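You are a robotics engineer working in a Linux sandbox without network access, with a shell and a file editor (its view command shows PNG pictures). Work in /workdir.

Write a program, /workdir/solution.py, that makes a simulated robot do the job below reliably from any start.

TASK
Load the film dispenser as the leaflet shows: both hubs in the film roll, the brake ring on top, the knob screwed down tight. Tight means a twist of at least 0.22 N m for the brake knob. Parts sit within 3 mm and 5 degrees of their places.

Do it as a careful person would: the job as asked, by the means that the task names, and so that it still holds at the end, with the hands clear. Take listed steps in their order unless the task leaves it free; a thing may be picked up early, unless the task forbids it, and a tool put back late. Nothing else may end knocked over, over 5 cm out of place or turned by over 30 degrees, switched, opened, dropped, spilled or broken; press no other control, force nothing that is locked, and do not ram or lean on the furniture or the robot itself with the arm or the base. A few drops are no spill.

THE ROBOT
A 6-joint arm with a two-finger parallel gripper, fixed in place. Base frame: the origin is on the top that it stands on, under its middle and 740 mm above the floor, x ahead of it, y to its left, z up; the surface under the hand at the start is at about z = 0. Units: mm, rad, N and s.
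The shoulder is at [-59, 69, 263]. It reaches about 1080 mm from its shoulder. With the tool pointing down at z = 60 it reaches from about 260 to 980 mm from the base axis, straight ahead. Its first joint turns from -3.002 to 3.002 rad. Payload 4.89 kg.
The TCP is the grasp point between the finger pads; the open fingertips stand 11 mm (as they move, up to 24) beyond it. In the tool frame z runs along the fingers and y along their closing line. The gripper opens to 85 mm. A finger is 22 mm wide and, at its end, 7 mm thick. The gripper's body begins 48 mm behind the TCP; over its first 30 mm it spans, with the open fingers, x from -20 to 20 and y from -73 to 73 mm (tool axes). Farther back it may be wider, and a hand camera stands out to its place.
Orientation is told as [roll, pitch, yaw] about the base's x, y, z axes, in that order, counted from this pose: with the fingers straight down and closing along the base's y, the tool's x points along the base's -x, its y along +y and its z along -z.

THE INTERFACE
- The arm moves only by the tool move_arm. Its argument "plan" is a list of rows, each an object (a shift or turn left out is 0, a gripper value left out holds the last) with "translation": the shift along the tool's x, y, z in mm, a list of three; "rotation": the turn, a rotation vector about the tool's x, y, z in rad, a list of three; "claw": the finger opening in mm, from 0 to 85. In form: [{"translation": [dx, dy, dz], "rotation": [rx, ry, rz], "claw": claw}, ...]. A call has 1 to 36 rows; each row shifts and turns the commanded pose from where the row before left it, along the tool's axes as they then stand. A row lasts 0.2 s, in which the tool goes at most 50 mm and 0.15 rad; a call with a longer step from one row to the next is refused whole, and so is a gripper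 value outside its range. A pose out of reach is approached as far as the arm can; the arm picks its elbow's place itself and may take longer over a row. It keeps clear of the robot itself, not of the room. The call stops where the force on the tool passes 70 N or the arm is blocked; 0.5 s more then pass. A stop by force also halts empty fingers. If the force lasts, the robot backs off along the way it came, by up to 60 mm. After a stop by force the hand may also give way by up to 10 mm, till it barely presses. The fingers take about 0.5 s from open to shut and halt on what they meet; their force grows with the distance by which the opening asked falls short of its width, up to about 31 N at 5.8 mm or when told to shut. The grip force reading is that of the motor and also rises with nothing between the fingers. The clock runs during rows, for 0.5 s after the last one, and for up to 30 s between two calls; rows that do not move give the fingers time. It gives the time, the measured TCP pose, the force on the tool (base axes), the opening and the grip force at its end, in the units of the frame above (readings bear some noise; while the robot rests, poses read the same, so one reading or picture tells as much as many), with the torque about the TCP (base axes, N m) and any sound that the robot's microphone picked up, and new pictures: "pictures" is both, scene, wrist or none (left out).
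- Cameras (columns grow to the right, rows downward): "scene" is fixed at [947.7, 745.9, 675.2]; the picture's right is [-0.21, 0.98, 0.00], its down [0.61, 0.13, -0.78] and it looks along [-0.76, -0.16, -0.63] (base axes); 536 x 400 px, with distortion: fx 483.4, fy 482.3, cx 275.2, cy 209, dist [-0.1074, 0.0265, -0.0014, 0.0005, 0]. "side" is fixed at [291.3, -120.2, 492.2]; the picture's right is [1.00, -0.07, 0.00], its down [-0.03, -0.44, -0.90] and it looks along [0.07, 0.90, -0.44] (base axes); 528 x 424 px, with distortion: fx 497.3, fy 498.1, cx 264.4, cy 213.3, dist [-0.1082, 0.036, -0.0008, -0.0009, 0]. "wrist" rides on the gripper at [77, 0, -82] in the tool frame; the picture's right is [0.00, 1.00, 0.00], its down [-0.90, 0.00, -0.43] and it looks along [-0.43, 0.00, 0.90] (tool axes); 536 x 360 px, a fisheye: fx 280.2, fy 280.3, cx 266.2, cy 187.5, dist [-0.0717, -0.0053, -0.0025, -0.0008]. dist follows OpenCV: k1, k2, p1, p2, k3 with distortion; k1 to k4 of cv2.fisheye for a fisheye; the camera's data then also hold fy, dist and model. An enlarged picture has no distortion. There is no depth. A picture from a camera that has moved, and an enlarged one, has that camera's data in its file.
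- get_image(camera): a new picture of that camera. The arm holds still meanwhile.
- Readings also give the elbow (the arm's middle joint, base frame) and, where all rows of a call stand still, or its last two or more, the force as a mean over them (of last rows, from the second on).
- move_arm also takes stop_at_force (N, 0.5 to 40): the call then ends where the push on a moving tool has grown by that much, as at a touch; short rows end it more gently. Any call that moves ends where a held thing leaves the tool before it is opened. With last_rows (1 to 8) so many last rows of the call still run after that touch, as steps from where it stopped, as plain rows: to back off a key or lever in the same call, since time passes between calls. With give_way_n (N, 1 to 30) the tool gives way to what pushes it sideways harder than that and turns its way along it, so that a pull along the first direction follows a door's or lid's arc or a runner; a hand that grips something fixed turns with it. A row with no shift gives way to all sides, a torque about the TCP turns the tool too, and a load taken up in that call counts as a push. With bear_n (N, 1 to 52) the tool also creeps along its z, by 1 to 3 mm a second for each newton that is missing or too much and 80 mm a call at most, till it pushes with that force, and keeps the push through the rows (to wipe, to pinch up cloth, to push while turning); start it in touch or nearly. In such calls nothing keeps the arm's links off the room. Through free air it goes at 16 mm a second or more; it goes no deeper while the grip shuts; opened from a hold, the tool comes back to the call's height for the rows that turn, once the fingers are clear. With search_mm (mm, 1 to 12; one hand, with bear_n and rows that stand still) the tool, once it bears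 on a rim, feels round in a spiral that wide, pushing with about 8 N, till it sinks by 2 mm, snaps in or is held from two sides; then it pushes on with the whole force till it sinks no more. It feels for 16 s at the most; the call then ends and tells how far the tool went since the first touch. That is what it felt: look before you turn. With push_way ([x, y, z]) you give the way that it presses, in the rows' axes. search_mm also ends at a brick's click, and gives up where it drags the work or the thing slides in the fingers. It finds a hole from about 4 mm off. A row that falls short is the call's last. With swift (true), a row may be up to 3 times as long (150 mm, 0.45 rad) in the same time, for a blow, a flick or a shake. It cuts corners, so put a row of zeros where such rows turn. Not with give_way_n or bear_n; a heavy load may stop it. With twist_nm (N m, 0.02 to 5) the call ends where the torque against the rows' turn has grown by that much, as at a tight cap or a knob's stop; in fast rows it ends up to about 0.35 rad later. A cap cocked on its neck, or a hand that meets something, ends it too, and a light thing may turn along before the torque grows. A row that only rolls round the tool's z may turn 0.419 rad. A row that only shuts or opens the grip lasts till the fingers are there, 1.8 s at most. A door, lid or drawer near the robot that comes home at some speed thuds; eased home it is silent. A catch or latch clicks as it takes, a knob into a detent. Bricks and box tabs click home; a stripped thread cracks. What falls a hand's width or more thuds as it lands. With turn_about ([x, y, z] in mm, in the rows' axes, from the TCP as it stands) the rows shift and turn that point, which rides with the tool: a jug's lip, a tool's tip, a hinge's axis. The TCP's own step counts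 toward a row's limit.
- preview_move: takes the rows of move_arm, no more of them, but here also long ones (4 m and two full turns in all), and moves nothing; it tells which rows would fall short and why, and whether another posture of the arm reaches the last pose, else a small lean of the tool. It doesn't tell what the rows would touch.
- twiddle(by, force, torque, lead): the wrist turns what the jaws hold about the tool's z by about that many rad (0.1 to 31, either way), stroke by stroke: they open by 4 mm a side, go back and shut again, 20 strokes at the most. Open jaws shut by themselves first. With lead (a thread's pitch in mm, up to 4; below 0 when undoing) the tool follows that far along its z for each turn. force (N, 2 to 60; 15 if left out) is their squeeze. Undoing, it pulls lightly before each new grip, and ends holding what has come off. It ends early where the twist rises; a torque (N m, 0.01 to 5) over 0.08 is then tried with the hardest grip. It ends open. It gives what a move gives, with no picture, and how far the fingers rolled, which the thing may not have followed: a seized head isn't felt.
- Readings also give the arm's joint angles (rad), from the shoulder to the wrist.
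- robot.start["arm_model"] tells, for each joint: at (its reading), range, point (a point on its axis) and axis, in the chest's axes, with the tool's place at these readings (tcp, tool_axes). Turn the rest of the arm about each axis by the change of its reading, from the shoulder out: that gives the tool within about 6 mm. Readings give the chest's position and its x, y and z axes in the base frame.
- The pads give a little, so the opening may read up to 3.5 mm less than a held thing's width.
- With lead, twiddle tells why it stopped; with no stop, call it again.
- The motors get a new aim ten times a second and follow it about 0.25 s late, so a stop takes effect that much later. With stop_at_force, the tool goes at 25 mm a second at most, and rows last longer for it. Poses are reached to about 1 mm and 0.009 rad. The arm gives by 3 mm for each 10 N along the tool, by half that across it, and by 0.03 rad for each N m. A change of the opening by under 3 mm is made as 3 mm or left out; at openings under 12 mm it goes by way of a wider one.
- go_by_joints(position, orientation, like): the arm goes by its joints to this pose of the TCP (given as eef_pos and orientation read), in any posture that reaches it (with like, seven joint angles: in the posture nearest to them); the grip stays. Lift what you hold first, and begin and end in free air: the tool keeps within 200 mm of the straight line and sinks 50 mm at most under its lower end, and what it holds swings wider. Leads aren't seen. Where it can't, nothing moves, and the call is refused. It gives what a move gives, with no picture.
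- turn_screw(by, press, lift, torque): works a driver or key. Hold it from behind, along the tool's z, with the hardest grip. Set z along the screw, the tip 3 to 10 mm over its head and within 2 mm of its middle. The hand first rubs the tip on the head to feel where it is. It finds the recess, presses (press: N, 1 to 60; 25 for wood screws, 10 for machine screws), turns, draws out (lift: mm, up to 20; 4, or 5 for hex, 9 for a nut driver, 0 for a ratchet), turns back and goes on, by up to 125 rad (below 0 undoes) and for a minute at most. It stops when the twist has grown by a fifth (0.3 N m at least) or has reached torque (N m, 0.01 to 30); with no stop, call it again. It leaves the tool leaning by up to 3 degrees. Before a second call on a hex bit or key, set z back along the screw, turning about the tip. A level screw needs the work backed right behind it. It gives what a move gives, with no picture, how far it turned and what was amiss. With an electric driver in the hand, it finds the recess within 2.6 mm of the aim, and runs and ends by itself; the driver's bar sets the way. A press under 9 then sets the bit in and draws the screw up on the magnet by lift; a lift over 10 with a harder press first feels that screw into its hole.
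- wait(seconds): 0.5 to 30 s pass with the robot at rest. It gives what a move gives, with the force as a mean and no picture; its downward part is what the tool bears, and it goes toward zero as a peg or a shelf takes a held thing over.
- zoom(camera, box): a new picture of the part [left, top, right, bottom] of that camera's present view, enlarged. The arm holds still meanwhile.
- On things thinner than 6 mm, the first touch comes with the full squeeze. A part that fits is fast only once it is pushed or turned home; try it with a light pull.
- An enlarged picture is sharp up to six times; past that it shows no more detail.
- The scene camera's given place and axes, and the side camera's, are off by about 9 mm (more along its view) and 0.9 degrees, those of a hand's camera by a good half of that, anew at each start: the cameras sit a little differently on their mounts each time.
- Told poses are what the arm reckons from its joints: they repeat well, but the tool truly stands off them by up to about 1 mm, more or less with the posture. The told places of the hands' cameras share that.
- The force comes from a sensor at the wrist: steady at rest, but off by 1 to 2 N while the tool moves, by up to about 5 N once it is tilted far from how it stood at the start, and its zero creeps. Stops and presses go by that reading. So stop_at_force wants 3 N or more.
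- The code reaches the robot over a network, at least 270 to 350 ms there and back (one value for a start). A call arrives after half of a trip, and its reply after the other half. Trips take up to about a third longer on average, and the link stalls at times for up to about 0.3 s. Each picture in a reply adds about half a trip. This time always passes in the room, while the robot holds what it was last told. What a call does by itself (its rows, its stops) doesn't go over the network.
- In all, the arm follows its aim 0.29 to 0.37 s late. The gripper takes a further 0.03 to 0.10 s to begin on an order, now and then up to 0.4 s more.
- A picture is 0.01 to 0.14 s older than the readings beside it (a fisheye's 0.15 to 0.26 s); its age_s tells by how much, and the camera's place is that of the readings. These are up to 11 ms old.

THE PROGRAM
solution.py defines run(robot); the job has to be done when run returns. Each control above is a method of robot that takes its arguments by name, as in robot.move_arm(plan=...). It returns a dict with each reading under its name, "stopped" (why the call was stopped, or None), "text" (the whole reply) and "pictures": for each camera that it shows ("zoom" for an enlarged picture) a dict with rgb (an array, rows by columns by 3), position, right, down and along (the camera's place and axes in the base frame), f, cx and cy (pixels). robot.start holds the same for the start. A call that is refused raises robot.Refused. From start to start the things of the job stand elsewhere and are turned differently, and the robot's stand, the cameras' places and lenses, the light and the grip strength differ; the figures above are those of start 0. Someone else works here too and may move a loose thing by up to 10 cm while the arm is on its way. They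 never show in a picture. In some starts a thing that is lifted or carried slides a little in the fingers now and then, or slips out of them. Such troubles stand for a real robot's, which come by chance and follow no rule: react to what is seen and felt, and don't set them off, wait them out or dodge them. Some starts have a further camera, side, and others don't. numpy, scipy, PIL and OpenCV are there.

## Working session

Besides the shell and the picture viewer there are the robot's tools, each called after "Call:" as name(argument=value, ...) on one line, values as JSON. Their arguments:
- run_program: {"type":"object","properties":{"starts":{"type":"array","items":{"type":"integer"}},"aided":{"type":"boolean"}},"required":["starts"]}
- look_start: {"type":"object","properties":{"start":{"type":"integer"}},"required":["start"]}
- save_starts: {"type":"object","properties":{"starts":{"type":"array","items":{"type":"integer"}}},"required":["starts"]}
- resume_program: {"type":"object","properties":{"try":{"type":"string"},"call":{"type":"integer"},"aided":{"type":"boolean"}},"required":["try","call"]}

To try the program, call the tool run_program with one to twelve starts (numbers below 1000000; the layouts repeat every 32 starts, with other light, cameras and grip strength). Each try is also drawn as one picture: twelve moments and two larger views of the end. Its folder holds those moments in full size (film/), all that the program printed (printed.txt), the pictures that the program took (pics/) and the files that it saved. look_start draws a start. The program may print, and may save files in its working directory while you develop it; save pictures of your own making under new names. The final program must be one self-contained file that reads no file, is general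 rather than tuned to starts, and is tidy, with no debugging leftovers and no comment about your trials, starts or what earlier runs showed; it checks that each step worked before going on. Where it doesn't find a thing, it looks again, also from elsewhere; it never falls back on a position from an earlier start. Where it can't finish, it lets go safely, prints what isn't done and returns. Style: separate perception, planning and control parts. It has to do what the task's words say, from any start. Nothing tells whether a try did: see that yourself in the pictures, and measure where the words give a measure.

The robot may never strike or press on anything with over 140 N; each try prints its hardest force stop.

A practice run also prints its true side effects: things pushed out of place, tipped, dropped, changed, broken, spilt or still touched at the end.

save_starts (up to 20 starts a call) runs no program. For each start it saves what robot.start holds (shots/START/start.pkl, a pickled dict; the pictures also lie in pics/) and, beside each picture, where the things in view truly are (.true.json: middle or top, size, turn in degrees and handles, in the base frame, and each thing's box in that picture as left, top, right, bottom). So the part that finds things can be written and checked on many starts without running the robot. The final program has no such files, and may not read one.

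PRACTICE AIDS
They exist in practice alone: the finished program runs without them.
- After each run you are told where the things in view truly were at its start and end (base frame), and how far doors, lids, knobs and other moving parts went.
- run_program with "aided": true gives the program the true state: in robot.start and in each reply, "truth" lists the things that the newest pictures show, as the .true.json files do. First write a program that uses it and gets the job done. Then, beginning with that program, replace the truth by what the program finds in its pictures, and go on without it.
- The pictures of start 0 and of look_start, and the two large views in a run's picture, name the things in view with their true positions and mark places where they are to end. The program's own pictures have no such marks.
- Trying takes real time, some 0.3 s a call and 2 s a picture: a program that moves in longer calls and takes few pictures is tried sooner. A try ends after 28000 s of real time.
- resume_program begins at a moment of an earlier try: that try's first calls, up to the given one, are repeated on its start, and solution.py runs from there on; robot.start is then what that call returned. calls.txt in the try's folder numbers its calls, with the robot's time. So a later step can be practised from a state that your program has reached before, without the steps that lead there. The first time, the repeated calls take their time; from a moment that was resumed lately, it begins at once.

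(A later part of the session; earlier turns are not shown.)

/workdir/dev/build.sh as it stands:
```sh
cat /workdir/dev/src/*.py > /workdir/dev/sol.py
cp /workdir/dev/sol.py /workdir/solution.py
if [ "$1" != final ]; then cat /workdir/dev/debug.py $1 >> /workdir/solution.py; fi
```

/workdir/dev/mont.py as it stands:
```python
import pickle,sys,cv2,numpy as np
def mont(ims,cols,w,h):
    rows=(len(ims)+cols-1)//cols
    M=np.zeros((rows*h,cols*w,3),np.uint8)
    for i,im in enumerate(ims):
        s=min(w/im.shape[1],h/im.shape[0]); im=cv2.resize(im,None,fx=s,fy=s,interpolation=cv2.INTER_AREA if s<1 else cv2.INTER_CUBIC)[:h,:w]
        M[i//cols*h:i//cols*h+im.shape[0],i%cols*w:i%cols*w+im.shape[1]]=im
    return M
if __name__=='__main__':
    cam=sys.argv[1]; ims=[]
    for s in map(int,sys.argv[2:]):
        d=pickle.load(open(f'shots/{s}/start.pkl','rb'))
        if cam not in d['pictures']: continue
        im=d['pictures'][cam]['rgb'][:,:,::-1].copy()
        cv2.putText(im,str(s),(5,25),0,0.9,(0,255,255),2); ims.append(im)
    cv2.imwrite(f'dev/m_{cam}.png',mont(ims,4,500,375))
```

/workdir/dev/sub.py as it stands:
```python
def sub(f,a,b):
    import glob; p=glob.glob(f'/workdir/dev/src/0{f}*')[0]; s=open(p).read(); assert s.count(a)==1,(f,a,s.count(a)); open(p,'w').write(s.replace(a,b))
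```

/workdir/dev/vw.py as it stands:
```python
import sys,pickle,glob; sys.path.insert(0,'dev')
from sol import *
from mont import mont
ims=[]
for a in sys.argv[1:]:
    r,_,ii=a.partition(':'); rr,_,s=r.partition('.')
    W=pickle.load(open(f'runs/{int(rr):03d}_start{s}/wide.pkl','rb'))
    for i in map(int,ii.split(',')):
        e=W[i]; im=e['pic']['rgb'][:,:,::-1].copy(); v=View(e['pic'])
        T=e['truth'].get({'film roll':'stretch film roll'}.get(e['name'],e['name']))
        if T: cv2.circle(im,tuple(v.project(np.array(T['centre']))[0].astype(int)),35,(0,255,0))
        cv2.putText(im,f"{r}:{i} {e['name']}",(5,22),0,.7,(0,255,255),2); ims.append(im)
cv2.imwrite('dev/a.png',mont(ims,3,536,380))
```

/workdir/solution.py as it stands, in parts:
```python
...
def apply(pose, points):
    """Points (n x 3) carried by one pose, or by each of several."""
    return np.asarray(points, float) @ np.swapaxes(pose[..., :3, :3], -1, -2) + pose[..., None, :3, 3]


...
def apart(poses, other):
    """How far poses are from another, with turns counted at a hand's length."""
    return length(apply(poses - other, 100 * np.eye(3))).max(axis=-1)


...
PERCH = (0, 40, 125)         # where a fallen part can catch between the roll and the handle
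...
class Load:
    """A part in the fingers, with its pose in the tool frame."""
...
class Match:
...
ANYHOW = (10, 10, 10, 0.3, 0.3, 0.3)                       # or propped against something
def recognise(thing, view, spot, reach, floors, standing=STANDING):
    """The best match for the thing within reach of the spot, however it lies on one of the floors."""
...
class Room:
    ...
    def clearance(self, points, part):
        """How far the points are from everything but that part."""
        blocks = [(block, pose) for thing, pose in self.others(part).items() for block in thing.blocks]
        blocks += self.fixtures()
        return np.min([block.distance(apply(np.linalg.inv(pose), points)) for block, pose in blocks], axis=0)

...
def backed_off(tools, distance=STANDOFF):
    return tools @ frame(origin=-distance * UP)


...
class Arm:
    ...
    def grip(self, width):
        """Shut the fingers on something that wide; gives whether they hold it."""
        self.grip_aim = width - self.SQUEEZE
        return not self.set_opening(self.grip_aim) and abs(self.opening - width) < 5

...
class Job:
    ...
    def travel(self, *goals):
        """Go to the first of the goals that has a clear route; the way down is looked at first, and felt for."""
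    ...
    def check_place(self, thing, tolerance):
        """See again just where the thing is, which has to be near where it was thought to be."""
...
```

```bash
cd /workdir && python - <<'E'
import sys; sys.path.insert(0,'dev')
from sub import sub
sub(5,"rocking = 10 * abs(way @ pose[:3, 2])      # a part on its side rolls across its axis, but rocks along it",
      "rocking = 10 * abs(way @ pose[:3, 2])      # a lying part rolls across its axis, but rocks along it")
sub(4,"""            return recognise(thing, view, spot, reach, PERCH[2] + np.arange(-50, 11, 15), ANYHOW)
""","""            found = recognise(thing, view, spot, reach, PERCH[2] + np.arange(-50, 11, 15), ANYHOW)
            outside_stack = self.room.clearance(apply(found.pose, [thing.middle]), thing)[0] > 2
            return Match(found.pose, found.merit * outside_stack)
""")
sub(6,"""        self.travel(backed_off(pick.tool))
        self.check_place(part, 12)
""","""        self.travel(backed_off(pick.tool))
        self.arm.missed.append(pick.tool)      # until the part is in the fingers
        self.check_place(part, 12)
""")
sub(6,"""            if apart(self.arm.pose, tool) > 3:
                self.arm.missed.append(tool)
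""","""            if apart(self.arm.pose, tool) > 3:
""")
sub(6,"""        if not self.arm.grip(pick.width):
            self.arm.missed.append(tool)
""","""        if not self.arm.grip(pick.width):
""")
sub(6,"""        self.arm.load = Load(part, np.linalg.inv(self.arm.pose) @ pose)
        self.taken_at""","""        self.arm.missed.pop()
        self.arm.load = Load(part, np.linalg.inv(self.arm.pose) @ pose)
        self.taken_at""")
sub(6,"self.missed = []         # poses that it did not get to","self.missed = []         # poses that it did not get to, or that were of no use")
E
bash dev/build.sh; awk 'length>120' solution.py | head; cat dev/debug.py; cat dev/perch.py
```

```text
                ex=[l[:110] for l in r['text'].split('\n') if l.split(':')[0] not in("joints allow a turn about the tool's z of",'time_s','eef_pos','orientation','force','wrist_torque','grip_width','gripper_force','joint angles','elbow','chest position','chest axes','mean force')]
                _p('    #%d'%s.n,name[:4],len(k.get('plan',[])),'t%.0f'%r['time_s'],np.array(r['eef_pos']),'F',r['force'],'Tz',r['wrist_torque'][2],'w',r['grip_width'],'g',r['gripper_force'],*ex)
        _BEST[id(view)]=e=dict(keep=view,name=thing.name,n=_J[0].room.loaded,merit=-1,call=_J[0].robot.n,pic=view.pic,vpose=view.pose,tool=_J[0].arm.pose,opening=_J[0].arm.opening,truth=dict(_TR),places={t.name:p for t,p in _J[0].room.places.items()}); _LOG.append(e)
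            if r is not None: P=s.arm.pose@r.pose; x=f'slid {(r.pose-th.pose)[:3,3]} y {r.pose[1,3]:.1f} {np.degrees(r.pose[:3,2]-th.pose[:3,2])}'
        _p('  ',name,th.name,'log',len(_LOG)-1,'m %.2f'%(_LOG[-1]['merit'] if len(_LOG)>n0 else -1),None if P is None else f'{P[:3,3]} t{np.degrees(tilt_of(P)):.1f}',x,'%.1fs'%(_time.process_time()-t))
_say(Eyes,'calibrate',lambda s,r,*a:f'{s.mount_error[:3,3]} {rotation_vector(s.mount_error[:3,:3])*1000} {None if r is None else r[:3,3]}')
        _p('  pick',f'lean {np.arcsin(r.tool[2,0]):.2f} roll {s.kinematics.roll(r.tool):.1f} w {r.width} op {r.opening} release {r.release_tilt}'); yield r
        _pk.dump(_WIDE[:55],open('wide.pkl','wb')); [_pk.dump(_LOG[i:i+30],open('log_%02d.pkl'%(i//30),'wb')) for i in range(0,len(_LOG),30)]; print('END t',job.robot.t); open('debug.txt','w').write('\n'.join(_OUT)+'\n')


# ---------------- development recorder
import pickle as _pk, time as _time, traceback as _tb
np.set_printoptions(precision=1, suppress=True, linewidth=220)
import builtins as _bi
_OUT=[]
def _p(*a): _OUT.append(' '.join(' '.join(str(x).split()) for x in a))
_LAST=[]
def print(*a):
    _p('>>',*a); _LAST.append(a)
    if _LAST[-3:]!=[a]*3: _bi.print('[%d]'%_J[0].robot.n,*[str(x).replace('Setback: the ','') for x in a])
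_LOG=[]; _TR={}; _J=[]; _BEST={}
_N={'film roll':'stretch film roll'}
class _Rec:
    def __init__(s,r): s._r=r; s.start=r.start; s.Refused=r.Refused; s.n=0; s.t=0
    def __getattr__(s,name):
        f=getattr(s._r,name)
        def g(**k):
            r=f(**k); s.n+=1
            for t in r.get('truth') or []: _TR[t['name']]=t
            if 'eef_pos' in r and name not in('zoom','get_image'):
                s.t=r['time_s']
                ex=[l[:110] for l in r['text'].split('\n') if l.split(':')[0] not in("joints allow a turn about the tool's z of",'time_s','eef_pos','orientation','force','wrist_torque','grip_width','gripper_force','joint angles','elbow','chest position','chest axes','mean force')]
                ex=[e.split(':')[0]+' FORCE' if 'changed by as much' in e else e for e in ex]
                _p('    #%d'%s.n,name[:4],len(k.get('plan',[])),'t%.0f'%r['time_s'],np.array(r['eef_pos']),'F',r['force'],'Tz',r['wrist_torque'][2],'w',r['grip_width'],'g',r['gripper_force'],*ex)
            return r
        return g
_match=match
def match(thing,guess,view,slack):
    m=_match(thing,guess,view,slack)
    if id(view) not in _BEST:
        _BEST[id(view)]=e=dict(keep=view,name=thing.name,n=_J[0].room.loaded,merit=-1,call=_J[0].robot.n,pic=view.pic,vpose=view.pose,tool=_J[0].arm.pose,opening=_J[0].arm.opening,truth=dict(_TR),places={t.name:p for t,p in _J[0].room.places.items()}); _LOG.append(e)
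    e=_BEST[id(view)]
    if m.merit>e['merit']: e.update(merit=m.merit,pose=m.pose,guess=guess,slack=slack)
    return m
_vi=View.__init__
def _vinit(s,p,m=None): _vi(s,p,m); s.pic=p
View.__init__=_vinit
def _wrap(name):
    f=getattr(Eyes,name)
    def g(s,th,*a,**k):
        n0=len(_LOG); t=_time.process_time(); r=f(s,th,*a,**k); P=r; x=''
        if name=='examine': P=r.pose if r.merit>LIKELY else None
        if name=='in_hand':
            if r is not None: P=s.arm.pose@r.pose; x=f'slid {(r.pose-th.pose)[:3,3]} y {r.pose[1,3]:.1f} {np.degrees(r.pose[:3,2]-th.pose[:3,2])}'
            th=th.part
        if name=='confirm' and r is not None: x=f'moved {(r-a[0])[:3,3]}'
        if name=='on_spindle' and r is not None: x=f'off {r[:3,3]-s.room.spindle-th.seat*UP}'
        T=_TR.get(_N.get(th.name,th.name))
        if T and P is not None:
            c=(th.points.min(0)+th.points.max(0))/2 if th in PARTS else (0,27.5,80.4)
            x+=f" ERR {point_of(P,c)-T['centre']} tilt {T['tilt']}"
        elif T: x+=f" true {T['centre']} tilt {T['tilt']}"
        _p('  ',name,th.name,'log',len(_LOG)-1,'m %.2f'%(_LOG[-1]['merit'] if len(_LOG)>n0 else -1),None if P is None else f'{P[:3,3]} t{np.degrees(tilt_of(P)):.1f}',x,'%.1fs'%(_time.process_time()-t))
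        for e in _LOG[n0:]: e['keep']._gradients={}; e['keep'].__dict__.pop('tones',None); e['kind']=name
        return r
    setattr(Eyes,name,g)
for _n in('confirm','examine','on_spindle','in_hand'): _wrap(_n)
def _say(cls,name,after=None):
    f=getattr(cls,name)
    def g(s,*a,**k):
        if not after: _p(name.upper(),*[x.name for x in a if isinstance(x,Thing)])
        r=f(s,*a,**k)
        if after: _p(' ',name,after(s,r,*a))
        return r
    setattr(cls,name,g)
for _n in('locate','pick_up','draw_clear','thread','set_down','inspect_spindle','screw_down'): _say(Job,_n)
_say(Eyes,'calibrate',lambda s,r,*a:f'{s.mount_error[:3,3]} {rotation_vector(s.mount_error[:3,:3])*1000} {None if r is None else r[:3,3]}')
_pks=Planner.picks
def _picks(s,part):
    for r in _pks(s,part):
        _p('  pick',f'lean {np.arcsin(r.tool[2,0]):.2f} roll {s.kinematics.roll(r.tool):.1f} w {r.width} op {r.opening} release {r.release_tilt}'); yield r
Planner.picks=_picks
_lg=Arm.let_go
def _let(s):
    if s.load: _p('  let_go foot %.1f'%((s.pose@s.load.pose)[2,3]-s.load.part.seat))
    _lg(s)
Arm.let_go=_let
_fl=find_leaflet
def find_leaflet(v):
    r=_fl(v); _p('  leaflet %.2f'%r.merit,r.pose[:2,3],np.degrees(bearing(r.pose[:3,0]))); return r
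_WIDE=[]
_sp=Eyes.spots; _cs=colour_spots
def colour_spots(th,v):
    _WIDE.append(dict(name=th.name,pic=v.pic,call=_J[0].robot.n,truth=dict(_TR))); return _cs(th,v)
def _spots(s,th,cam):
    r=_sp(s,th,cam); _p('  spots',cam,len(_WIDE)-1,r[:3].round(0).tolist()); return r
Eyes.spots=_spots
def _main(job): job.work()
def run(robot):
    job=Job(_Rec(robot)); _J.append(job)
    try: _main(job)
    except SystemExit: print("GAVE UP")
    finally:
        for e in _LOG: e.pop('keep')
        _pk.dump(_WIDE[:55],open('wide.pkl','wb')); [_pk.dump(_LOG[i:i+30],open('log_%02d.pkl'%(i//30),'wb')) for i in range(0,len(_LOG),30)]; print('END t',job.robot.t); open('debug.txt','w').write('\n'.join(_OUT)+'\n')
import sys,re,time; sys.path.insert(0,'dev')
from vl import *
for s in(303,114):
    t=open(f'runs/027_start{s}/debug.txt').read().split('TEST DROP orange')[1]
    L=getlog(f'27.{s}'); n=0
    for i in [int(x) for x in re.findall(r' log (\d+)',t)]:
        e=L[i]; e['name']='orange hub'; v=view_of(e); T=np.array(e['truth']['orange hub']['centre'])
        if v.sees(T+circle(22,0)).mean()<.7 or n>7: continue
        n+=1; spot=point_of(e['places']['film dispenser'],PERCH); t0=time.time()
        r=recognise(ORANGE_HUB,v,spot,35,spot[2]+np.arange(-50,11,15),ANYHOW)
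        print(s,i,round(r.merit,2),(point_of(r.pose,(0,0,17))-T).round(1),round(np.degrees(tilt_of(r.pose))),round(time.time()-t0,1))
```

Call:
run_program(starts=[20000,20033,20066,20099,20132,20165,20198,20231,20264,20297,20330,20363])

```text
start 20000: the program ran to its end; ended at 495 s after 197 calls; force stops 0; side effects: none; picture: runs/029_start20000/film.png
truly, at the start (base frame, mm): film dispenser middle [212.0, 590.0, 80.0], turned -112.0 degrees; black hub middle [345.0, 788.0, 16.0], turned -149.0 degrees; stretch film roll middle [442.0, 848.0, 50.0], turned 37.0 degrees; orange hub middle [474.0, 748.0, 17.0], turned 67.0 degrees; brake ring middle [147.0, 445.0, 5.0], turned -84.0 degrees; brake knob middle [244.0, 769.0, 13.0], turned 112.0 degrees
truly, at the end (base frame, mm): film dispenser middle [209.0, 589.0, 80.0], turned -110.0 degrees; black hub middle [184.0, 599.0, 30.0], turned 125.0 degrees; stretch film roll middle [184.0, 598.0, 74.0], turned 125.0 degrees; orange hub middle [184.0, 599.0, 119.0], turned 96.0 degrees; brake ring middle [183.0, 598.0, 141.0], turned -73.0 degrees; brake knob middle [183.0, 598.0, 158.0], turned -95.0 degrees; leaflet middle [137.0, 895.0, 133.0], turned 43.0 degrees
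[197] The dispenser is loaded and its knob is tight.
[197] END t 492.8

start 20033: the program ran to its end; ended at 510 s after 215 calls; force stops 0; side effects: none; picture: runs/029_start20033/film.png
truly, at the start (base frame, mm): film dispenser middle [318.0, -270.0, 80.0], turned 165.0 degrees; black hub middle [67.0, -521.0, 16.0], turned 157.0 degrees; stretch film roll middle [244.0, -717.0, 50.0], turned -59.0 degrees; orange hub middle [118.0, -733.0, 17.0], turned -175.0 degrees; brake ring middle [114.0, -344.0, 5.0], turned 161.0 degrees; brake knob middle [109.0, -413.0, 13.0], turned 178.0 degrees; leaflet middle [508.0, -391.0, 133.0], turned -91.0 degrees
truly, at the end (base frame, mm): film dispenser middle [316.0, -267.0, 80.0], turned 165.0 degrees; black hub middle [324.0, -240.0, 30.0], turned -172.0 degrees; stretch film roll middle [324.0, -240.0, 74.0], turned -40.0 degrees; orange hub middle [324.0, -240.0, 119.0], turned -141.0 degrees; brake ring middle [323.0, -240.0, 141.0], turned 119.0 degrees; brake knob middle [324.0, -240.0, 158.0], turned -13.0 degrees; leaflet middle [508.0, -391.0, 133.0], turned -91.0 degrees
[92] film roll was not where it had been seen.
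[215] The dispenser is loaded and its knob is tight.
[215] END t 508.2

start 20066: the program ran to its end; ended at 563 s after 246 calls; force stops 0; side effects: none; picture: runs/029_start20066/film.png
truly, at the start (base frame, mm): film dispenser middle [670.0, 84.0, 80.0], turned -85.0 degrees; black hub middle [422.0, 212.0, 16.0], turned 153.0 degrees; stretch film roll middle [815.0, 192.0, 50.0], turned -141.0 degrees; orange hub middle [895.0, 314.0, 17.0], turned -17.0 degrees; brake ring middle [794.0, 273.0, 5.0], turned 37.0 degrees; brake knob middle [627.0, 262.0, 13.0], turned 132.0 degrees
truly, at the end (base frame, mm): film dispenser middle [669.0, 84.0, 80.0], turned -85.0 degrees; black hub middle [641.0, 82.0, 30.0], turned 43.0 degrees; stretch film roll middle [641.0, 82.0, 74.0], turned -40.0 degrees; orange hub middle [641.0, 82.0, 119.0], turned -14.0 degrees; brake ring middle [641.0, 82.0, 141.0], turned 32.0 degrees; brake knob middle [641.0, 82.0, 158.0], turned 149.0 degrees
[57] black hub left the fingers.
[80] black hub left the fingers.
[246] The dispenser is loaded and its knob is tight.
[246] END t 561.6

start 20099: the program ran to its end; ended at 601 s after 255 calls; force stops 0; side effects: none; picture: runs/029_start20099/film.png
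truly, at the start (base frame, mm): film dispenser middle [939.0, 84.0, 80.0], turned -146.0 degrees; black hub middle [502.0, 184.0, 16.0], turned -27.0 degrees; stretch film roll middle [868.0, 366.0, 50.0], turned -33.0 degrees; orange hub middle [788.0, 154.0, 17.0], turned 138.0 degrees; brake ring middle [638.0, 207.0, 5.0], turned -67.0 degrees; brake knob middle [800.0, 256.0, 13.0], turned 84.0 degrees
truly, at the end (base frame, mm): film dispenser middle [937.0, 86.0, 80.0], turned -147.0 degrees; black hub middle [921.0, 109.0, 30.0], turned 20.0 degrees; stretch film roll middle [921.0, 109.0, 74.0], turned -174.0 degrees; orange hub middle [921.0, 109.0, 119.0], turned 178.0 degrees; brake ring middle [922.0, 109.0, 141.0], turned -19.0 degrees; brake knob middle [922.0, 109.0, 158.0], turned 81.0 degrees
[98] film roll left the fingers.
[255] The dispenser is loaded and its knob is tight.
[255] END t 599.2

start 20132: the program ran to its end; ended at 484 s after 195 calls; force stops 0; side effects: none; picture: runs/029_start20132/film.png
truly, at the start (base frame, mm): film dispenser middle [185.0, 507.0, 80.0], turned 54.0 degrees; black hub middle [332.0, 725.0, 16.0], turned -99.0 degrees; stretch film roll middle [493.0, 667.0, 50.0], turned -17.0 degrees; orange hub middle [488.0, 841.0, 17.0], turned -120.0 degrees; brake ring middle [381.0, 823.0, 5.0], turned -127.0 degrees; brake knob middle [356.0, 541.0, 13.0], turned -166.0 degrees
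truly, at the end (base frame, mm): film dispenser middle [186.0, 505.0, 80.0], turned 53.0 degrees; black hub middle [208.0, 488.0, 30.0], turned -52.0 degrees; stretch film roll middle [208.0, 488.0, 74.0], turned -98.0 degrees; orange hub middle [208.0, 488.0, 119.0], turned -1.0 degrees; brake ring middle [208.0, 488.0, 141.0], turned -128.0 degrees; brake knob middle [208.0, 488.0, 158.0], turned -59.0 degrees
[195] The dispenser is loaded and its knob is tight.
[195] END t 482.6

start 20165: the program ran to its end; ended at 486 s after 196 calls; force stops 0; side effects: none; picture: runs/029_start20165/film.png
truly, at the start (base frame, mm): film dispenser middle [266.0, 734.0, 80.0], turned 156.0 degrees; black hub middle [197.0, 495.0, 16.0], turned -67.0 degrees; stretch film roll middle [403.0, 920.0, 50.0], turned 111.0 degrees; orange hub middle [457.0, 611.0, 17.0], turned -117.0 degrees; brake ring middle [346.0, 447.0, 5.0], turned 11.0 degrees; brake knob middle [349.0, 638.0, 13.0], turned 83.0 degrees
truly, at the end (base frame, mm): film dispenser middle [266.0, 734.0, 80.0], turned 156.0 degrees; black hub middle [277.0, 759.0, 30.0], turned -29.0 degrees; stretch film roll middle [278.0, 759.0, 74.0], turned 125.0 degrees; orange hub middle [277.0, 759.0, 119.0], turned 115.0 degrees; brake ring middle [276.0, 759.0, 141.0], turned 23.0 degrees; brake knob middle [277.0, 759.0, 158.0], turned -128.0 degrees; leaflet middle [49.0, 832.0, 133.0], turned 45.0 degrees
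[196] The dispenser is loaded and its knob is tight.
[196] END t 484.2

start 20198: the program ran to its end; ended at 538 s after 227 calls; force stops 0; side effects: none; picture: runs/029_start20198/film.png
truly, at the start (base frame, mm): film dispenser middle [211.0, -527.0, 80.0], turned 59.0 degrees; black hub middle [270.0, -325.0, 16.0], turned 149.0 degrees; stretch film roll middle [235.0, -799.0, 50.0], turned -34.0 degrees; orange hub middle [56.0, -698.0, 17.0], turned 42.0 degrees; brake ring middle [293.0, -236.0, 5.0], turned -107.0 degrees; brake knob middle [263.0, -148.0, 13.0], turned -105.0 degrees; leaflet middle [475.0, -482.0, 133.0], turned -96.0 degrees
truly, at the end (base frame, mm): film dispenser middle [212.0, -527.0, 80.0], turned 60.0 degrees; black hub middle [236.0, -541.0, 30.0], turned 131.0 degrees; stretch film roll middle [236.0, -541.0, 74.0], turned -109.0 degrees; orange hub middle [236.0, -541.0, 119.0], turned 58.0 degrees; brake ring middle [236.0, -541.0, 141.0], turned -90.0 degrees; brake knob middle [236.0, -541.0, 158.0], turned -51.0 degrees; leaflet middle [475.0, -482.0, 133.0], turned -96.0 degrees
[155] brake ring met the tip of the spindle.
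[227] The dispenser is loaded and its knob is tight.
[227] END t 536.1

start 20231: the program ran to its end; ended at 520 s after 234 calls; force stops 0; side effects: none; picture: runs/029_start20231/film.png
truly, at the start (base frame, mm): film dispenser middle [857.0, 267.0, 80.0], turned 48.0 degrees; black hub middle [654.0, 99.0, 16.0], turned 45.0 degrees; stretch film roll middle [766.0, 58.0, 50.0], turned 109.0 degrees; orange hub middle [1031.0, 197.0, 17.0], turned -91.0 degrees; brake ring middle [853.0, 99.0, 5.0], turned 54.0 degrees; brake knob middle [656.0, 200.0, 13.0], turned -128.0 degrees; leaflet middle [860.0, 567.0, 133.0], turned 3.0 degrees
truly, at the end (base frame, mm): film dispenser middle [857.0, 266.0, 80.0], turned 48.0 degrees; black hub middle [878.0, 248.0, 30.0], turned 57.0 degrees; stretch film roll middle [877.0, 248.0, 74.0], turned -36.0 degrees; orange hub middle [878.0, 248.0, 119.0], turned -74.0 degrees; brake ring middle [878.0, 247.0, 141.0], turned 4.0 degrees; brake knob middle [877.0, 247.0, 158.0], turned 29.0 degrees; leaflet middle [860.0, 567.0, 133.0], turned 3.0 degrees
[111] film roll was not where it had been seen.
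[234] The dispenser is loaded and its knob is tight.
[234] END t 518.9

start 20264: the program ran to its end; ended at 494 s after 207 calls; force stops 0; side effects: none; picture: runs/029_start20264/film.png
truly, at the start (base frame, mm): film dispenser middle [244.0, -414.0, 80.0], turned 86.0 degrees; black hub middle [65.0, -314.0, 16.0], turned 92.0 degrees; stretch film roll middle [256.0, -786.0, 50.0], turned -64.0 degrees; orange hub middle [104.0, -535.0, 17.0], turned -108.0 degrees; brake ring middle [334.0, -226.0, 5.0], turned 100.0 degrees; brake knob middle [259.0, -263.0, 13.0], turned 114.0 degrees; leaflet middle [493.0, -314.0, 133.0], turned -95.0 degrees
truly, at the end (base frame, mm): film dispenser middle [246.0, -413.0, 80.0], turned 87.0 degrees; black hub middle [273.0, -414.0, 30.0], turned 146.0 degrees; stretch film roll middle [273.0, -413.0, 74.0], turned -93.0 degrees; orange hub middle [273.0, -413.0, 119.0], turned -98.0 degrees; brake ring middle [273.0, -414.0, 141.0], turned 76.0 degrees; brake knob middle [273.0, -414.0, 158.0], turned -43.0 degrees; leaflet middle [493.0, -314.0, 133.0], turned -95.0 degrees
[207] The dispenser is loaded and its knob is tight.
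[207] END t 492.6

start 20297: the program ran to its end; ended at 516 s after 224 calls; force stops 0; side effects: none; picture: runs/029_start20297/film.png
truly, at the start (base frame, mm): film dispenser middle [74.0, 560.0, 80.0], turned -35.0 degrees; black hub middle [190.0, 189.0, 16.0], turned -152.0 degrees; stretch film roll middle [272.0, 700.0, 50.0], turned -2.0 degrees; orange hub middle [133.0, 277.0, 17.0], turned -161.0 degrees; brake ring middle [226.0, 581.0, 5.0], turned 87.0 degrees; brake knob middle [266.0, 397.0, 13.0], turned -86.0 degrees
truly, at the end (base frame, mm): film dispenser middle [72.0, 558.0, 80.0], turned -35.0 degrees; black hub middle [57.0, 535.0, 30.0], turned 134.0 degrees; stretch film roll middle [57.0, 535.0, 74.0], turned 60.0 degrees; orange hub middle [56.0, 535.0, 119.0], turned 125.0 degrees; brake ring middle [57.0, 535.0, 141.0], turned -55.0 degrees; brake knob middle [57.0, 535.0, 158.0], turned 127.0 degrees; leaflet middle [-141.0, 487.0, 133.0], turned 91.0 degrees
[163] brake ring was not where it had been seen.
[224] The dispenser is loaded and its knob is tight.
[224] END t 515.2

start 20330: the program ran to its end; ended at 753 s after 361 calls; force stops 0; side effects: none; picture: runs/029_start20330/film.png
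truly, at the start (base frame, mm): film dispenser middle [355.0, 808.0, 80.0], turned -109.0 degrees; black hub middle [460.0, 415.0, 16.0], turned 134.0 degrees; stretch film roll middle [558.0, 857.0, 50.0], turned 167.0 degrees; orange hub middle [592.0, 691.0, 17.0], turned -26.0 degrees; brake ring middle [319.0, 530.0, 5.0], turned -41.0 degrees; brake knob middle [295.0, 630.0, 13.0], turned -20.0 degrees
truly, at the end (base frame, mm): film dispenser middle [352.0, 808.0, 80.0], turned -108.0 degrees; black hub middle [326.0, 816.0, 30.0], turned -87.0 degrees; stretch film roll middle [326.0, 817.0, 74.0], turned -139.0 degrees; orange hub middle [326.0, 817.0, 119.0], turned -23.0 degrees; brake ring middle [326.0, 816.0, 141.0], turned -39.0 degrees; brake knob middle [326.0, 817.0, 158.0], turned 120.0 degrees; leaflet middle [180.0, 956.0, 133.0], turned 50.0 degrees
[74] fingers could not get round the black hub.
[87] black hub left the fingers.
[103] brake knob was not where it had been seen.
[109] black hub was not where it had been seen.
[204] film roll left the fingers.
[290] brake ring left the fingers.
[361] The dispenser is loaded and its knob is tight.
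[361] END t 751.9

start 20363: the program ran to its end; ended at 519 s after 209 calls; force stops 0; side effects: none; picture: runs/029_start20363/film.png
truly, at the start (base frame, mm): film dispenser middle [398.0, -294.0, 80.0], turned 40.0 degrees; black hub middle [361.0, 122.0, 16.0], turned -77.0 degrees; stretch film roll middle [502.0, -186.0, 50.0], turned 51.0 degrees; orange hub middle [768.0, -269.0, 17.0], turned -139.0 degrees; brake ring middle [599.0, -133.0, 5.0], turned -118.0 degrees; brake knob middle [487.0, -43.0, 13.0], turned 47.0 degrees
truly, at the end (base frame, mm): film dispenser middle [398.0, -294.0, 80.0], turned 40.0 degrees; black hub middle [415.0, -315.0, 30.0], turned 25.0 degrees; stretch film roll middle [415.0, -315.0, 74.0], turned 32.0 degrees; orange hub middle [416.0, -315.0, 119.0], turned -172.0 degrees; brake ring middle [416.0, -315.0, 141.0], turned 87.0 degrees; brake knob middle [416.0, -315.0, 158.0], turned 18.0 degrees
[148] brake ring was not where it had been seen.
[209] The dispenser is loaded and its knob is tight.
[209] END t 517.9
```

```bash
cd /workdir && grep -n -B28 -A22 "met the tip" runs/029_start20198/debug.txt | cut -c1-190
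```

```text
123-#127 move 1 t209 [ 234.5 -542. 147.4] F [0.0, -0.4, -0.4] Tz 0.05 w 67.3 g 0.1
124-#128 move 3 t210 [ 234.3 -542. 199.6] F [0.0, -0.5, 0.0] Tz 0.02 w 67.3 g 0.1
125-INSPECT_SPINDLE orange hub
126-#129 move 1 t212 [ 234.3 -541.8 200. ] F [0.2, -0.4, -0.1] Tz 0.02 w 85.1 g 0.0
127-#131 move 4 t214 [ 279.3 -567.6 252.1] F [0.3, -1.2, -0.9] Tz 0.0 w 85.1 g 0.0
128- confirm film dispenser log 28 m 0.88 [ 234.3 -541.9 -0.4] t0.1 moved [ 0. 0.2 -0.4] 0.2s
129- on_spindle orange hub log 29 m 0.95 [ 234.4 -542.3 102.2] t0.2 off [ 0.1 -0.4 0.2] 0.2s
130-PICK_UP brake ring
131-pick lean -0.00 roll 2.2 w 36 op 58.0 release None
132-#135 move 8 t219 [ 279.2 -567.6 252. ] F [-0.1, -1.0, -0.8] Tz -0.01 w 58.1 g 0.0
133-#137 move 11 t223 [ 293.3 -236.4 201.6] F [-0.1, -0.8, 0.2] Tz 0.02 w 58.1 g 0.1
134-#139 move 11 t229 [ 294.7 -235.1 79.5] F [0.0, -0.9, 0.5] Tz 0.05 w 58.1 g 0.1
135- confirm brake ring log 30 m 0.91 [ 293.2 -236.6 0.2] t0.0 moved [-1.4 -0.5 0.3] 0.1s
136-#141 move 1 t231 [ 293.6 -237. 80.8] F [-0.2, -0.1, -0.1] Tz 0.01 w 58.1 g 0.1
137-#142 move 12 t234 [ 293.8 -237.7 25.3] F [-0.2, 0.2, 0.3] Tz 0.06 w 58.1 g 0.1
138- confirm brake ring log 31 m 0.93 [ 293.3 -236.4 0.3] t0.1 moved [0.1 0.3 0.1] 0.1s
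139-#144 move 11 t239 [ 293.8 -237.5 25.4] F [-0.2, 0.1, 0.4] Tz 0.05 w 35.9 g 30.1
140-#145 move 3 t240 [ 293.5 -236.5 60.2] F [-0.2, 0.3, -0.4] Tz 0.03 w 35.9 g 30.3
141-THREAD brake ring
142-#147 move 20 t246 [ 199.3 -507.3 207.7] F [0.0, 0.0, 0.4] Tz 0.02 w 35.9 g 30.2
143- confirm film dispenser log 32 m 0.95 [ 234.4 -542.2 0.1] t0.1 moved [ 0.1 -0.3 0.1] 0.2s
144-#149 move 3 t248 [ 234.3 -543.8 208.5] F [-0.2, 0.2, -0.3] Tz 0.01 w 35.9 g 29.3
145- in_hand brake ring log 33 m 0.84 [ 233.9 -543.4 183.5] t0.4 slid [ 0.2 1. -0.1] y -0.0 [-0.2 -0.2 0. ] 0.1s
146-#151 move 3 t250 [ 235.5 -542.2 194.2] F [-0.2, -0.1, -0.2] Tz 0.04 w 35.9 g 30.0
147-#152 move 3 t252 [ 234.5 -542.7 188.8] F [0.3, -0.1, -0.4] Tz 0.03 w 35.9 g 30.0
148-#153 move 8 t254 [ 235.1 -543.2 184.2] F [0.2, 0.3, 0.3] Tz 0.05 w 35.9 g 30.7 stopped in row 5 FORCE
149-#154 move 6 t256 [ 235.1 -543. 183.9] F [-0.5, 0.4, -0.1] Tz 0.01 w 35.9 g 30.0 stopped in row 4 FORCE
150-#155 move 2 t257 [ 234.7 -543.3 208.8] F [-0.5, -0.2, -0.7] Tz 0.04 w 35.9 g 30.2
151:>> Setback: the brake ring met the tip of the spindle.
152-#156 move 1 t258 [ 235. -543. 208.3] F [-0.5, 0.0, -0.3] Tz 0.03 w 35.9 g 30.0
153-THREAD brake ring
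154-#158 move 10 t262 [ 185.1 -542.9 207.8] F [0.1, -0.1, -0.2] Tz 0.02 w 35.9 g 30.3
155- confirm film dispenser log 34 m 0.91 [ 234.9 -542.3 0. ] t0.1 moved [ 0.5 -0.1 0. ] 0.2s
156-#160 move 3 t264 [ 235.9 -541.8 207.5] F [0.0, -0.1, -0.3] Tz 0.04 w 35.9 g 30.3
157- in_hand brake ring log 35 m 0.86 [ 235.3 -542. 182.7] t0.3 slid [-0. 0.3 -0.2] y 0.3 [ 0.1 -0. -0. ] 0.1s
158-#162 move 3 t266 [ 235.4 -541.9 194.7] F [0.3, 0.3, -0.4] Tz 0.03 w 35.9 g 30.4
159-#163 move 3 t268 [ 235.4 -542. 188.4] F [-0.1, -0.5, 0.2] Tz 0.02 w 35.9 g 29.9
160-#164 move 8 t271 [ 235.5 -542.1 174.1] F [-0.1, -0.2, 0.2] Tz 0.03 w 35.9 g 29.5
161-#165 move 2 t272 [ 235.4 -542.3 167.1] F [-0.2, 0.4, 0.3] Tz 0.04 w 35.9 g 29.9
162-#166 move 6 t274 [ 235.6 -542.1 166.7] F [0.3, 0.8, -0.4] Tz 0.03 w 35.9 g 29.4 stopped in row 3 FORCE
163-#167 move 5 t276 [ 235.7 -541.7 161. ] F [0.0, -0.3, 1.2] Tz 0.02 w 35.9 g 30.1 stopped in row 5 FORCE
164-let_go foot 0.2
165-#168 move 1 t277 [ 235.7 -541.7 160.9] F [0.1, -0.2, 0.4] Tz 0.02 w 54.0 g 0.1
166-#169 move 3 t279 [ 236. -541.9 203.9] F [0.2, -0.2, -0.8] Tz 0.01 w 54.0 g 0.0
167-INSPECT_SPINDLE brake ring
168-#170 move 1 t280 [ 236. -541.9 203.8] F [0.2, -0.1, -0.6] Tz 0.01 w 84.7 g 0.0
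169-#172 move 4 t282 [ 284.1 -529.7 272.1] F [0.7, -0.5, 0.8] Tz 0.01 w 84.7 g 0.1
170- confirm film dispenser log 36 m 0.81 [ 234.6 -542.2 -0. ] t0.0 moved [-0.3 0.1 -0. ] 0.2s
171- on_spindle brake ring log 37 m 0.98 [ 234.9 -542.3 136.1] t0.3 off [ 0.3 -0.1 0.1] 0.2s
172-PICK_UP brake knob
173-pick lean 0.22 roll -0.3 w 42 op 64.0 release 0.0
```

```bash
cd /workdir && awk '/PICK_UP black/{f=1} f{print} /PICK_UP film/{exit}' runs/029_start20330/debug.txt | cut -c1-170 | head -120
```

```text
PICK_UP black hub
DRAW_CLEAR black hub
#57 move 26 t74 [602.9 696.8 268.5] F [-0.8, 0.4, -0.4] Tz -0.03 w 0.0 g 32.6
LOCATE black hub
spots wrist 13 [[820.0, 1148.0, 16.0], [880.0, 1076.0, 16.0], [256.0, 362.0, 16.0]]
 examine black hub log 24 m 0.35 None  0.7s
 examine black hub log 25 m 0.36 None  0.7s
 examine black hub log 26 m 0.00 None  0.6s
#62 move 1 t80 [602.9 696.8 268.4] F [-0.8, 0.6, -0.3] Tz -0.02 w 85.1 g 0.1
#64 move 9 t84 [417.1 754.8 264.5] F [0.1, -0.5, 0.5] Tz 0.0 w 85.1 g 0.0
spots wrist 14 [[814.0, 1148.0, 16.0], [148.0, 260.0, 16.0], [310.0, 290.0, 16.0]]
 examine black hub log 27 m 0.37 None  0.8s
 examine black hub log 28 m 0.49 None  1.2s
 examine black hub log 29 m 0.00 None  0.6s
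 examine black hub log 30 m 0.15 None  0.7s
spots scene 15 [[442.0, 392.0, 16.0], [526.0, 1148.0, 16.0], [694.0, 1148.0, 16.0]]
#72 move 16 t95 [460.5 323.9 265.4] F [0.6, 0.2, -0.2] Tz -0.01 w 85.1 g 0.0
spots wrist 16 [[460.0, 410.0, 16.0], [1042.0, 962.0, 16.0]]
 examine black hub log 31 m 0.95 [461.1 415.4 -0.5] t0.0  0.1s
>> Setback: the fingers could not get round the black hub.
PICK_UP black hub
pick lean -0.75 roll -1.5 w 37.4 op 59.4 release None
#76 move 8 t99 [460.5 323.9 265.3] F [0.5, 0.5, -0.3] Tz 0.0 w 60.2 g 0.1
#79 move 17 t109 [470.4 372.2 76.2] F [-0.3, 0.9, -0.7] Tz 0.01 w 60.2 g 0.1
 confirm black hub log 32 m 0.94 [460.3 414.5 0.3] t0.1 moved [-0.8 -0.9 0.8] 0.1s
#81 move 1 t110 [469.2 370.3 77.3] F [0.0, 1.7, -0.6] Tz 0.05 w 60.2 g 0.0
#82 move 12 t114 [462.3 406.9 36.2] F [0.0, 0.6, -0.7] Tz 0.03 w 60.2 g 0.0
 confirm black hub log 33 m 0.86 [460.6 414.2 0.6] t0.3 moved [ 0.3 -0.3 0.2] 0.1s
#84 move 11 t118 [461.8 406.8 36.2] F [-0.4, 1.5, -1.0] Tz 0.01 w 36.5 g 39.3
#85 move 3 t119 [462. 406.8 71.1] F [-0.1, 1.2, -1.1] Tz 0.02 w 36.5 g 39.3
THREAD black hub
#87 move 20 t124 [286. 772.6 218.6] F [0.2, 0.3, -0.2] Tz 0.01 w 25.6 g 0.1 heard: thud stopped in row 20: the held thing left the tool; the commanded pose is now the mea
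>> Setback: the black hub left the fingers.
INSPECT_SPINDLE black hub
#88 move 1 t126 [286. 772.5 218.7] F [0.4, 0.6, -0.1] Tz -0.01 w 85.1 g 0.1
#90 move 5 t128 [278.1 765.3 231.5] F [-0.1, 0.3, 0.0] Tz -0.01 w 85.1 g 0.0
 confirm film dispenser log 34 m 0.95 [330.4 817.9 0.2] t0.1 moved [0.1 0.3 0.2] 0.1s
 on_spindle black hub log 36 m 0.19 None  0.4s
LOCATE black hub
spots wrist 17 [[292.0, 722.0, 16.0], [808.0, 1148.0, 16.0], [394.0, 416.0, 16.0]]
 examine black hub log 37 m 0.78 [296.9 715. 29.2] t123.2  0.8s
PICK_UP black hub
pick lean -0.71 roll -2.6 w 56 op 78.0 release 0.3
#97 move 2 t134 [278.1 765.4 231.5] F [-0.3, -0.1, 0.1] Tz 0.0 w 78.4 g 0.0
#99 move 20 t140 [353. 708.4 209.4] F [0.0, 1.4, -0.6] Tz 0.13 w 78.4 g 0.1
 confirm brake knob log 38 m 0.16 None  0.1s
LOCATE brake knob
spots wrist 18 [[292.0, 602.0, 16.0]]
 examine brake knob log 39 m 0.89 [290.3 600.2 -0.3] t0.0  0.2s
>> Setback: the brake knob was not where it had been seen.
PICK_UP black hub
pick lean -0.69 roll -2.5 w 56 op 78.0 release 0.3
#107 move 12 t151 [346.9 690.4 71.1] F [-0.4, 1.5, -0.7] Tz 0.12 w 78.4 g 0.1
 confirm black hub log 40 m 0.23 None  0.1s
 examine black hub log 41 m 0.79 [301.1 715.1 32.2] t179.7  1.1s
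>> Setback: the black hub was not where it had been seen.
PICK_UP black hub
pick lean 0.66 roll -2.4 w 56 op 78.0 release 1.8
#112 move 19 t162 [265.7 702.8 201.4] F [0.4, 0.3, -0.1] Tz 0.0 w 78.4 g 0.1
 confirm black hub log 42 m 0.81 [301.1 716.2 31.7] t179.5 moved [-0. 1.2 -0.5] 0.1s
#115 move 10 t169 [264.3 703.4 86.3] F [0.6, 0.1, 0.5] Tz 0.03 w 78.4 g 0.0
 confirm black hub log 43 m 0.82 [301.5 715.7 31.5] t179.6 moved [ 0.4 0.7 -0.8] 0.1s
#117 move 1 t171 [264.3 703.1 86.3] F [0.4, 0.2, 0.4] Tz 0.02 w 78.4 g 0.0
#118 move 12 t174 [296.9 714.5 43. ] F [-0.2, -0.5, 0.3] Tz 0.06 w 78.4 g 0.0
 confirm black hub log 44 m 0.87 [301.7 715.5 31.5] t176.3 moved [ 0.2 -0.2 -0. ] 0.1s
#120 move 11 t178 [296.7 714.6 43. ] F [0.3, -0.3, 1.0] Tz 0.06 w 54.7 g 39.7
#121 move 3 t180 [296.4 714.1 78.7] F [0.9, 0.1, 0.1] Tz 0.02 w 54.7 g 39.1
SET_DOWN black hub
#123 move 20 t185 [301.1 667.1 79.8] F [-0.5, 1.2, -0.9] Tz -0.02 w 54.7 g 39.2
#125 move 1 t187 [301.5 667.1 73.1] F [0.0, 0.9, -1.1] Tz 0.02 w 54.7 g 39.9
#126 move 16 t191 [301.1 666.9 37.1] F [-0.1, 0.5, -0.2] Tz -0.01 w 54.7 g 39.7 stopped in row 16 FORCE
let_go foot 14.9
#127 move 1 t193 [301. 667. 37.] F [-0.3, 1.1, -0.6] Tz -0.01 w 73.0 g 0.0
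#128 move 3 t194 [301.2 635.6 81.9] F [-0.4, 0.5, -0.7] Tz -0.02 w 73.0 g 0.0
#129 wait 0 t196 [300.8 635.3 81.3] F [-0.6, 1.1, -1.0] Tz -0.03 w 73.0 g 0.0
LOCATE black hub
spots wrist 19 [[304.0, 752.0, 16.0], [520.0, 800.0, 16.0], [808.0, 1040.0, 16.0]]
 examine black hub log 45 m 0.34 None  1.1s
 examine black hub log 46 m 0.57 None  0.7s
 examine black hub log 47 m 0.51 None  0.7s
#135 move 7 t204 [300.5 619.3 276.6] F [0.5, 0.2, 0.1] Tz -0.01 w 73.0 g 0.0
spots wrist 20 [[304.0, 692.0, 16.0], [1012.0, 932.0, 16.0], [946.0, 998.0, 16.0]]
 examine black hub log 48 m 0.90 [303.3 681.8 25.3] t118.3  1.0s
PICK_UP black hub
pick lean -0.36 roll 2.7 w 56 op 78.0 release 0.6
#139 move 1 t208 [300.6 619.4 276.4] F [0.2, -0.1, -0.3] Tz -0.01 w 78.1 g 0.1
#141 move 25 t214 [304.1 717.1 199. ] F [0.2, -0.3, 0.8] Tz -0.02 w 78.1 g 0.0
#143 move 10 t220 [303.5 717.1 86.4] F [0.7, 0.1, 1.3] Tz -0.04 w 78.1 g 0.0
 confirm black hub log 49 m 0.85 [302.8 677.9 28.3] t118.8 moved [-0.5 -3.8 3. ] 0.1s
#145 move 1 t222 [302.4 713.7 89.9] F [0.8, -0.6, -0.1] Tz -0.06 w 78.1 g 0.0
#146 move 12 t225 [302.2 694.3 38.3] F [0.4, 0.2, 0.7] Tz -0.03 w 78.1 g 0.2
 confirm black hub log 50 m 0.87 [302.8 678.7 29.1] t119.3 moved [-0. 0.7 0.8] 0.1s
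#148 move 11 t229 [302.1 694.3 38.5] F [0.5, -0.2, 1.1] Tz -0.05 w 54.7 g 39.9
#149 move 3 t231 [302.1 693.8 74.2] F [0.2, 0.0, 0.3] Tz -0.04 w 54.7 g 39.8
SET_DOWN black hub
#151 move 18 t236 [400.6 618.1 127.4] F [-0.9, 1.5, -1.5] Tz 0.04 w 54.7 g 39.7
#153 move 6 t240 [401.1 618.8 66.5] F [-0.6, 2.0, -0.6] Tz 0.14 w 54.7 g 39.4
#154 move 16 t244 [401.2 618.6 30.6] F [-0.5, 2.2, 0.4] Tz 0.17 w 54.7 g 39.4 stopped in row 16 FORCE
let_go foot 0.2
#155 move 1 t246 [401.2 618.5 30.5] F [-0.7, 1.9, -0.6] Tz 0.11 w 73.0 g 0.0
#156 move 3 t247 [435.8 584. 55.3] F [-0.7, 2.1, -1.2] Tz 0.12 w 73.0 g 0.1
#157 wait 0 t249 [435.7 583.9 55.2] F [-0.7, 2.4, -1.2] Tz 0.15 w 73.0 g 0.1
LOCATE black hub
spots wrist 21 [[394.0, 626.0, 16.0], [340.0, 374.0, 16.0], [646.0, 680.0, 16.0]]
 examine black hub log 51 m 0.98 [391.2 628.2 -0.3] t0.0  0.1s
PICK_UP black hub
pick lean -0.75 roll 1.3 w 37.4 op 59.4 release None
#161 move 4 t253 [435.7 583.9 55.1] F [-0.8, 2.3, -0.9] Tz 0.13 w 59.2 g 0.0
#163 move 22 t259 [347.5 639.5 205. ] F [1.2, -0.1, 1.3] Tz -0.01 w 59.2 g 0.0
#165 move 11 t265 [348. 638.8 76.3] F [0.5, -0.7, 1.1] Tz 0.07 w 59.2 g 0.0
 confirm black hub log 52 m 0.93 [391.5 628.8 0.5] t0.1 moved [0.3 0.5 0.8] 0.1s
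#167 move 1 t267 [347.8 638.8 76.1] F [0.9, -0.5, 1.3] Tz 0.04 w 59.2 g 0.0
#168 move 11 t270 [383.6 632. 36.6] F [0.7, -0.5, 1.3] Tz 0.03 w 59.2 g 0.1
 confirm black hub log 53 m 0.98 [391.6 628.3 0.5] t0.2 moved [ 0. -0.5 -0. ] 0.1s
#170 move 10 t274 [383.5 631.9 36.7] F [0.5, -0.4, 2.0] Tz 0.01 w 37.1 g 40.1
#171 move 3 t276 [383.9 631.6 71.2] F [0.8, -0.4, 0.5] Tz 0.01 w 37.1 g 40.4
THREAD black hub
#173 move 16 t280 [285.2 772.6 220. ] F [0.2, 0.7, 0.1] Tz -0.02 w 37.1 g 40.3
 confirm film dispenser log 54 m 0.95 [330.1 818.4 -0.2] t0.2 moved [-0.3 0.5 -0.2] 0.2s
#175 move 3 t283 [323.2 813.1 219.5] F [-0.3, 0.4, -0.5] Tz -0.04 w 37.1 g 40.2
```

```bash
cd /workdir && awk '/PICK_UP black/{exit} {print}' runs/029_start20330/debug.txt | cut -c1-170 | tail -52
```

```text
leaflet 0.84 [244. 842.] 53.99999999999999
leaflet 0.85 [238. 890.] 53.99999999999999
LOCATE film dispenser
spots wrist 0 [[316.0, 824.0, 16.0]]
 examine film dispenser log 0 m 0.00 None  0.3s
spots scene 1 [[322.0, 758.0, 16.0]]
#7 move 21 t10 [371.8 707.8 267.1] F [0.1, -0.3, -0.2] Tz 0.0 w 85.1 g 0.1
spots wrist 2 [[334.0, 806.0, 16.0]]
 examine film dispenser log 1 m 0.87 [326.5 819.6 -6.4] t0.2  0.3s
#11 move 21 t16 [325.4 811.6 300.3] F [0.0, -0.3, 0.0] Tz -0.01 w 85.1 g 0.0
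 confirm film dispenser log 2 m 0.96 [332.7 819. -4.4] t0.4 moved [ 6.2 -0.6 -4.4] 0.1s
#14 move 7 t20 [421.6 750.3 238.3] F [-0.1, 1.3, 0.2] Tz 0.04 w 85.1 g 0.0
 confirm film dispenser log 3 m 0.98 [331. 818.3 -4. ] t0.4 moved [-1.7 -0.7 -4. ] 0.1s
#17 move 16 t25 [284.9 708.6 290.6] F [0.3, 0.1, -0.6] Tz 0.01 w 85.1 g 0.1
 confirm film dispenser log 4 m 0.93 [328.8 822. -3.7] t0.2 moved [-2.2 3.7 -3.7] 0.1s
#20 move 13 t30 [352. 813.6 239.9] F [0.2, 0.1, -0.1] Tz -0.02 w 85.1 g 0.2
 confirm film dispenser log 5 m 0.98 [327.6 817.2 -4.3] t0.2 moved [-1.2 -4.9 -4.3] 0.1s
 calibrate [ 1.5 -1.1 -5.2] [-1.7 -8.7 6.7] [330.3 817.6 0. ]
#23 move 8 t33 [403.9 742.2 395.2] F [-0.4, 1.1, 0.1] Tz 0.01 w 85.1 g 0.0
leaflet 0.98 [256. 896.] 52.0
spots wrist 3 [[814.0, 1148.0, 16.0], [196.0, 266.0, 16.0], [886.0, 938.0, 16.0]]
 examine black hub log 6 m 0.20 None  0.5s
 examine black hub log 7 m 0.35 None  0.6s
 examine black hub log 8 m 0.76 [ 917.9 1003.2 18.7] t38.6  0.6s
spots wrist 4 [[556.0, 842.0, 50.0], [670.0, 1148.0, 100.0], [274.0, 962.0, 100.0]]
 examine film roll log 9 m 0.54 None  0.8s
 examine film roll log 10 m 0.24 None  0.7s
 examine film roll log 11 m 0.91 None  0.8s
spots wrist 5 [[580.0, 914.0, 16.0]]
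 examine orange hub log 12 m 0.57 None  0.6s
spots wrist 6 [[322.0, 536.0, 16.0]]
 examine brake ring log 13 m 0.96 [318. 530.1 -0.1] t0.0  0.1s
spots wrist 7 [[298.0, 632.0, 16.0]]
 examine brake knob log 14 m 0.87 [295.3 630.3 0. ] t0.0  0.2s
LOCATE film roll
spots wrist 8 [[556.0, 842.0, 50.0], [670.0, 1148.0, 100.0], [274.0, 962.0, 100.0]]
 examine film roll log 15 m 0.53 None  0.9s
 examine film roll log 16 m 0.26 None  0.7s
 examine film roll log 17 m 0.90 None  0.9s
#44 move 5 t54 [417.1 755.2 264.1] F [0.7, 0.3, 0.5] Tz 0.01 w 85.1 g 0.1
spots wrist 9 [[556.0, 848.0, 50.0], [634.0, 1148.0, 100.0], [748.0, 1010.0, 100.0]]
 examine film roll log 18 m 0.52 None  0.9s
 examine film roll log 19 m 0.57 None  1.6s
 examine film roll log 20 m 0.26 None  0.7s
 examine film roll log 21 m 0.30 None  0.7s
spots scene 10 [[532.0, 818.0, 50.0], [412.0, 338.0, 100.0], [484.0, 1040.0, 100.0]]
#52 move 9 t64 [603. 696.8 268.5] F [-0.8, 0.6, -0.4] Tz -0.02 w 85.1 g 0.1
spots wrist 11 [[562.0, 854.0, 50.0], [394.0, 1106.0, 100.0], [790.0, 980.0, 100.0]]
 examine film roll log 22 m 0.75 [559.1 857.6 0.2] t0.0  1.0s
LOCATE orange hub
spots wrist 12 [[592.0, 692.0, 16.0]]
 examine orange hub log 23 m 0.93 [592.8 690.7 0.4] t0.0  0.1s
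```

```bash
cd /workdir && cat dev/vl.py | head -40; python dev/vl.py 29.20330:8,9,18,19,22 && cp dev/a.png dev/b.png && python dev/vw.py 29.20330:3,9
```

```text
import sys,pickle,glob; sys.path.insert(0,'dev')
from sol import *
from mont import mont
def thing_of(e): return dispenser_with(e['n']) if e['name']=='film dispenser' else [p for p in PARTS if p.name==e['name']][0]
def view_of(e):
    v=View(e['pic']); v.pose=e['vpose']; v.blockers=[(s,e['tool']) for s in hand_model(round(e['opening'])).solids]
    for n,p in e['places'].items():
        if n!=e['name']: v.blockers+=[(s,p) for s in thing_of(dict(name=n,n=e['n'])).solids]
    return v
def getlog(r):
    r,_,s=str(r).partition('.'); return logs(glob.glob(f'runs/{int(r):03d}_start{s or "*"}')[0])
def logs(d): return [e for f in sorted(glob.glob(d+'/log*.pkl')) for e in pickle.load(open(f,'rb')) if isinstance(e,dict) and 'places' in e]
def draw(e,label,pose=None):
    v=view_of(e); im=(255*(v.rgb/255.)**.6).astype(np.uint8)[:,:,::-1].copy()
    _,px,nr=outline(thing_of(e),e['pose'] if pose is None else pose,v,8)
    if len(px):
        o,f=edge_offsets(v,px,nr,3)
        for q,ok in zip(px,f&(abs(o)<1.5)): cv2.circle(im,tuple(np.round(q).astype(int)),2,(0,255,0) if ok else (255,0,255),-1)
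    cv2.putText(im,label,(5,22),0,.7,(0,255,255),2); return im
def save(ims):
    k=6 if len(ims)>15 else 5 if len(ims)>8 else 4 if len(ims)>3 else len(ims); w=min(500,1900//k)
    cv2.imwrite('dev/a.png',mont(ims,k,w,w))
if __name__=='__main__':
    ims=[]
    for a in sys.argv[1:]:
        r,_,ii=a.partition(':'); L=getlog(r)
        for i in (map(int,ii.split(',')) if ii else range(len(L))): e=L[i]; ims.append(draw(e,f"{r}:{i} {e.get('kind')} {e['merit']:.2f}"))
    save(ims)
```

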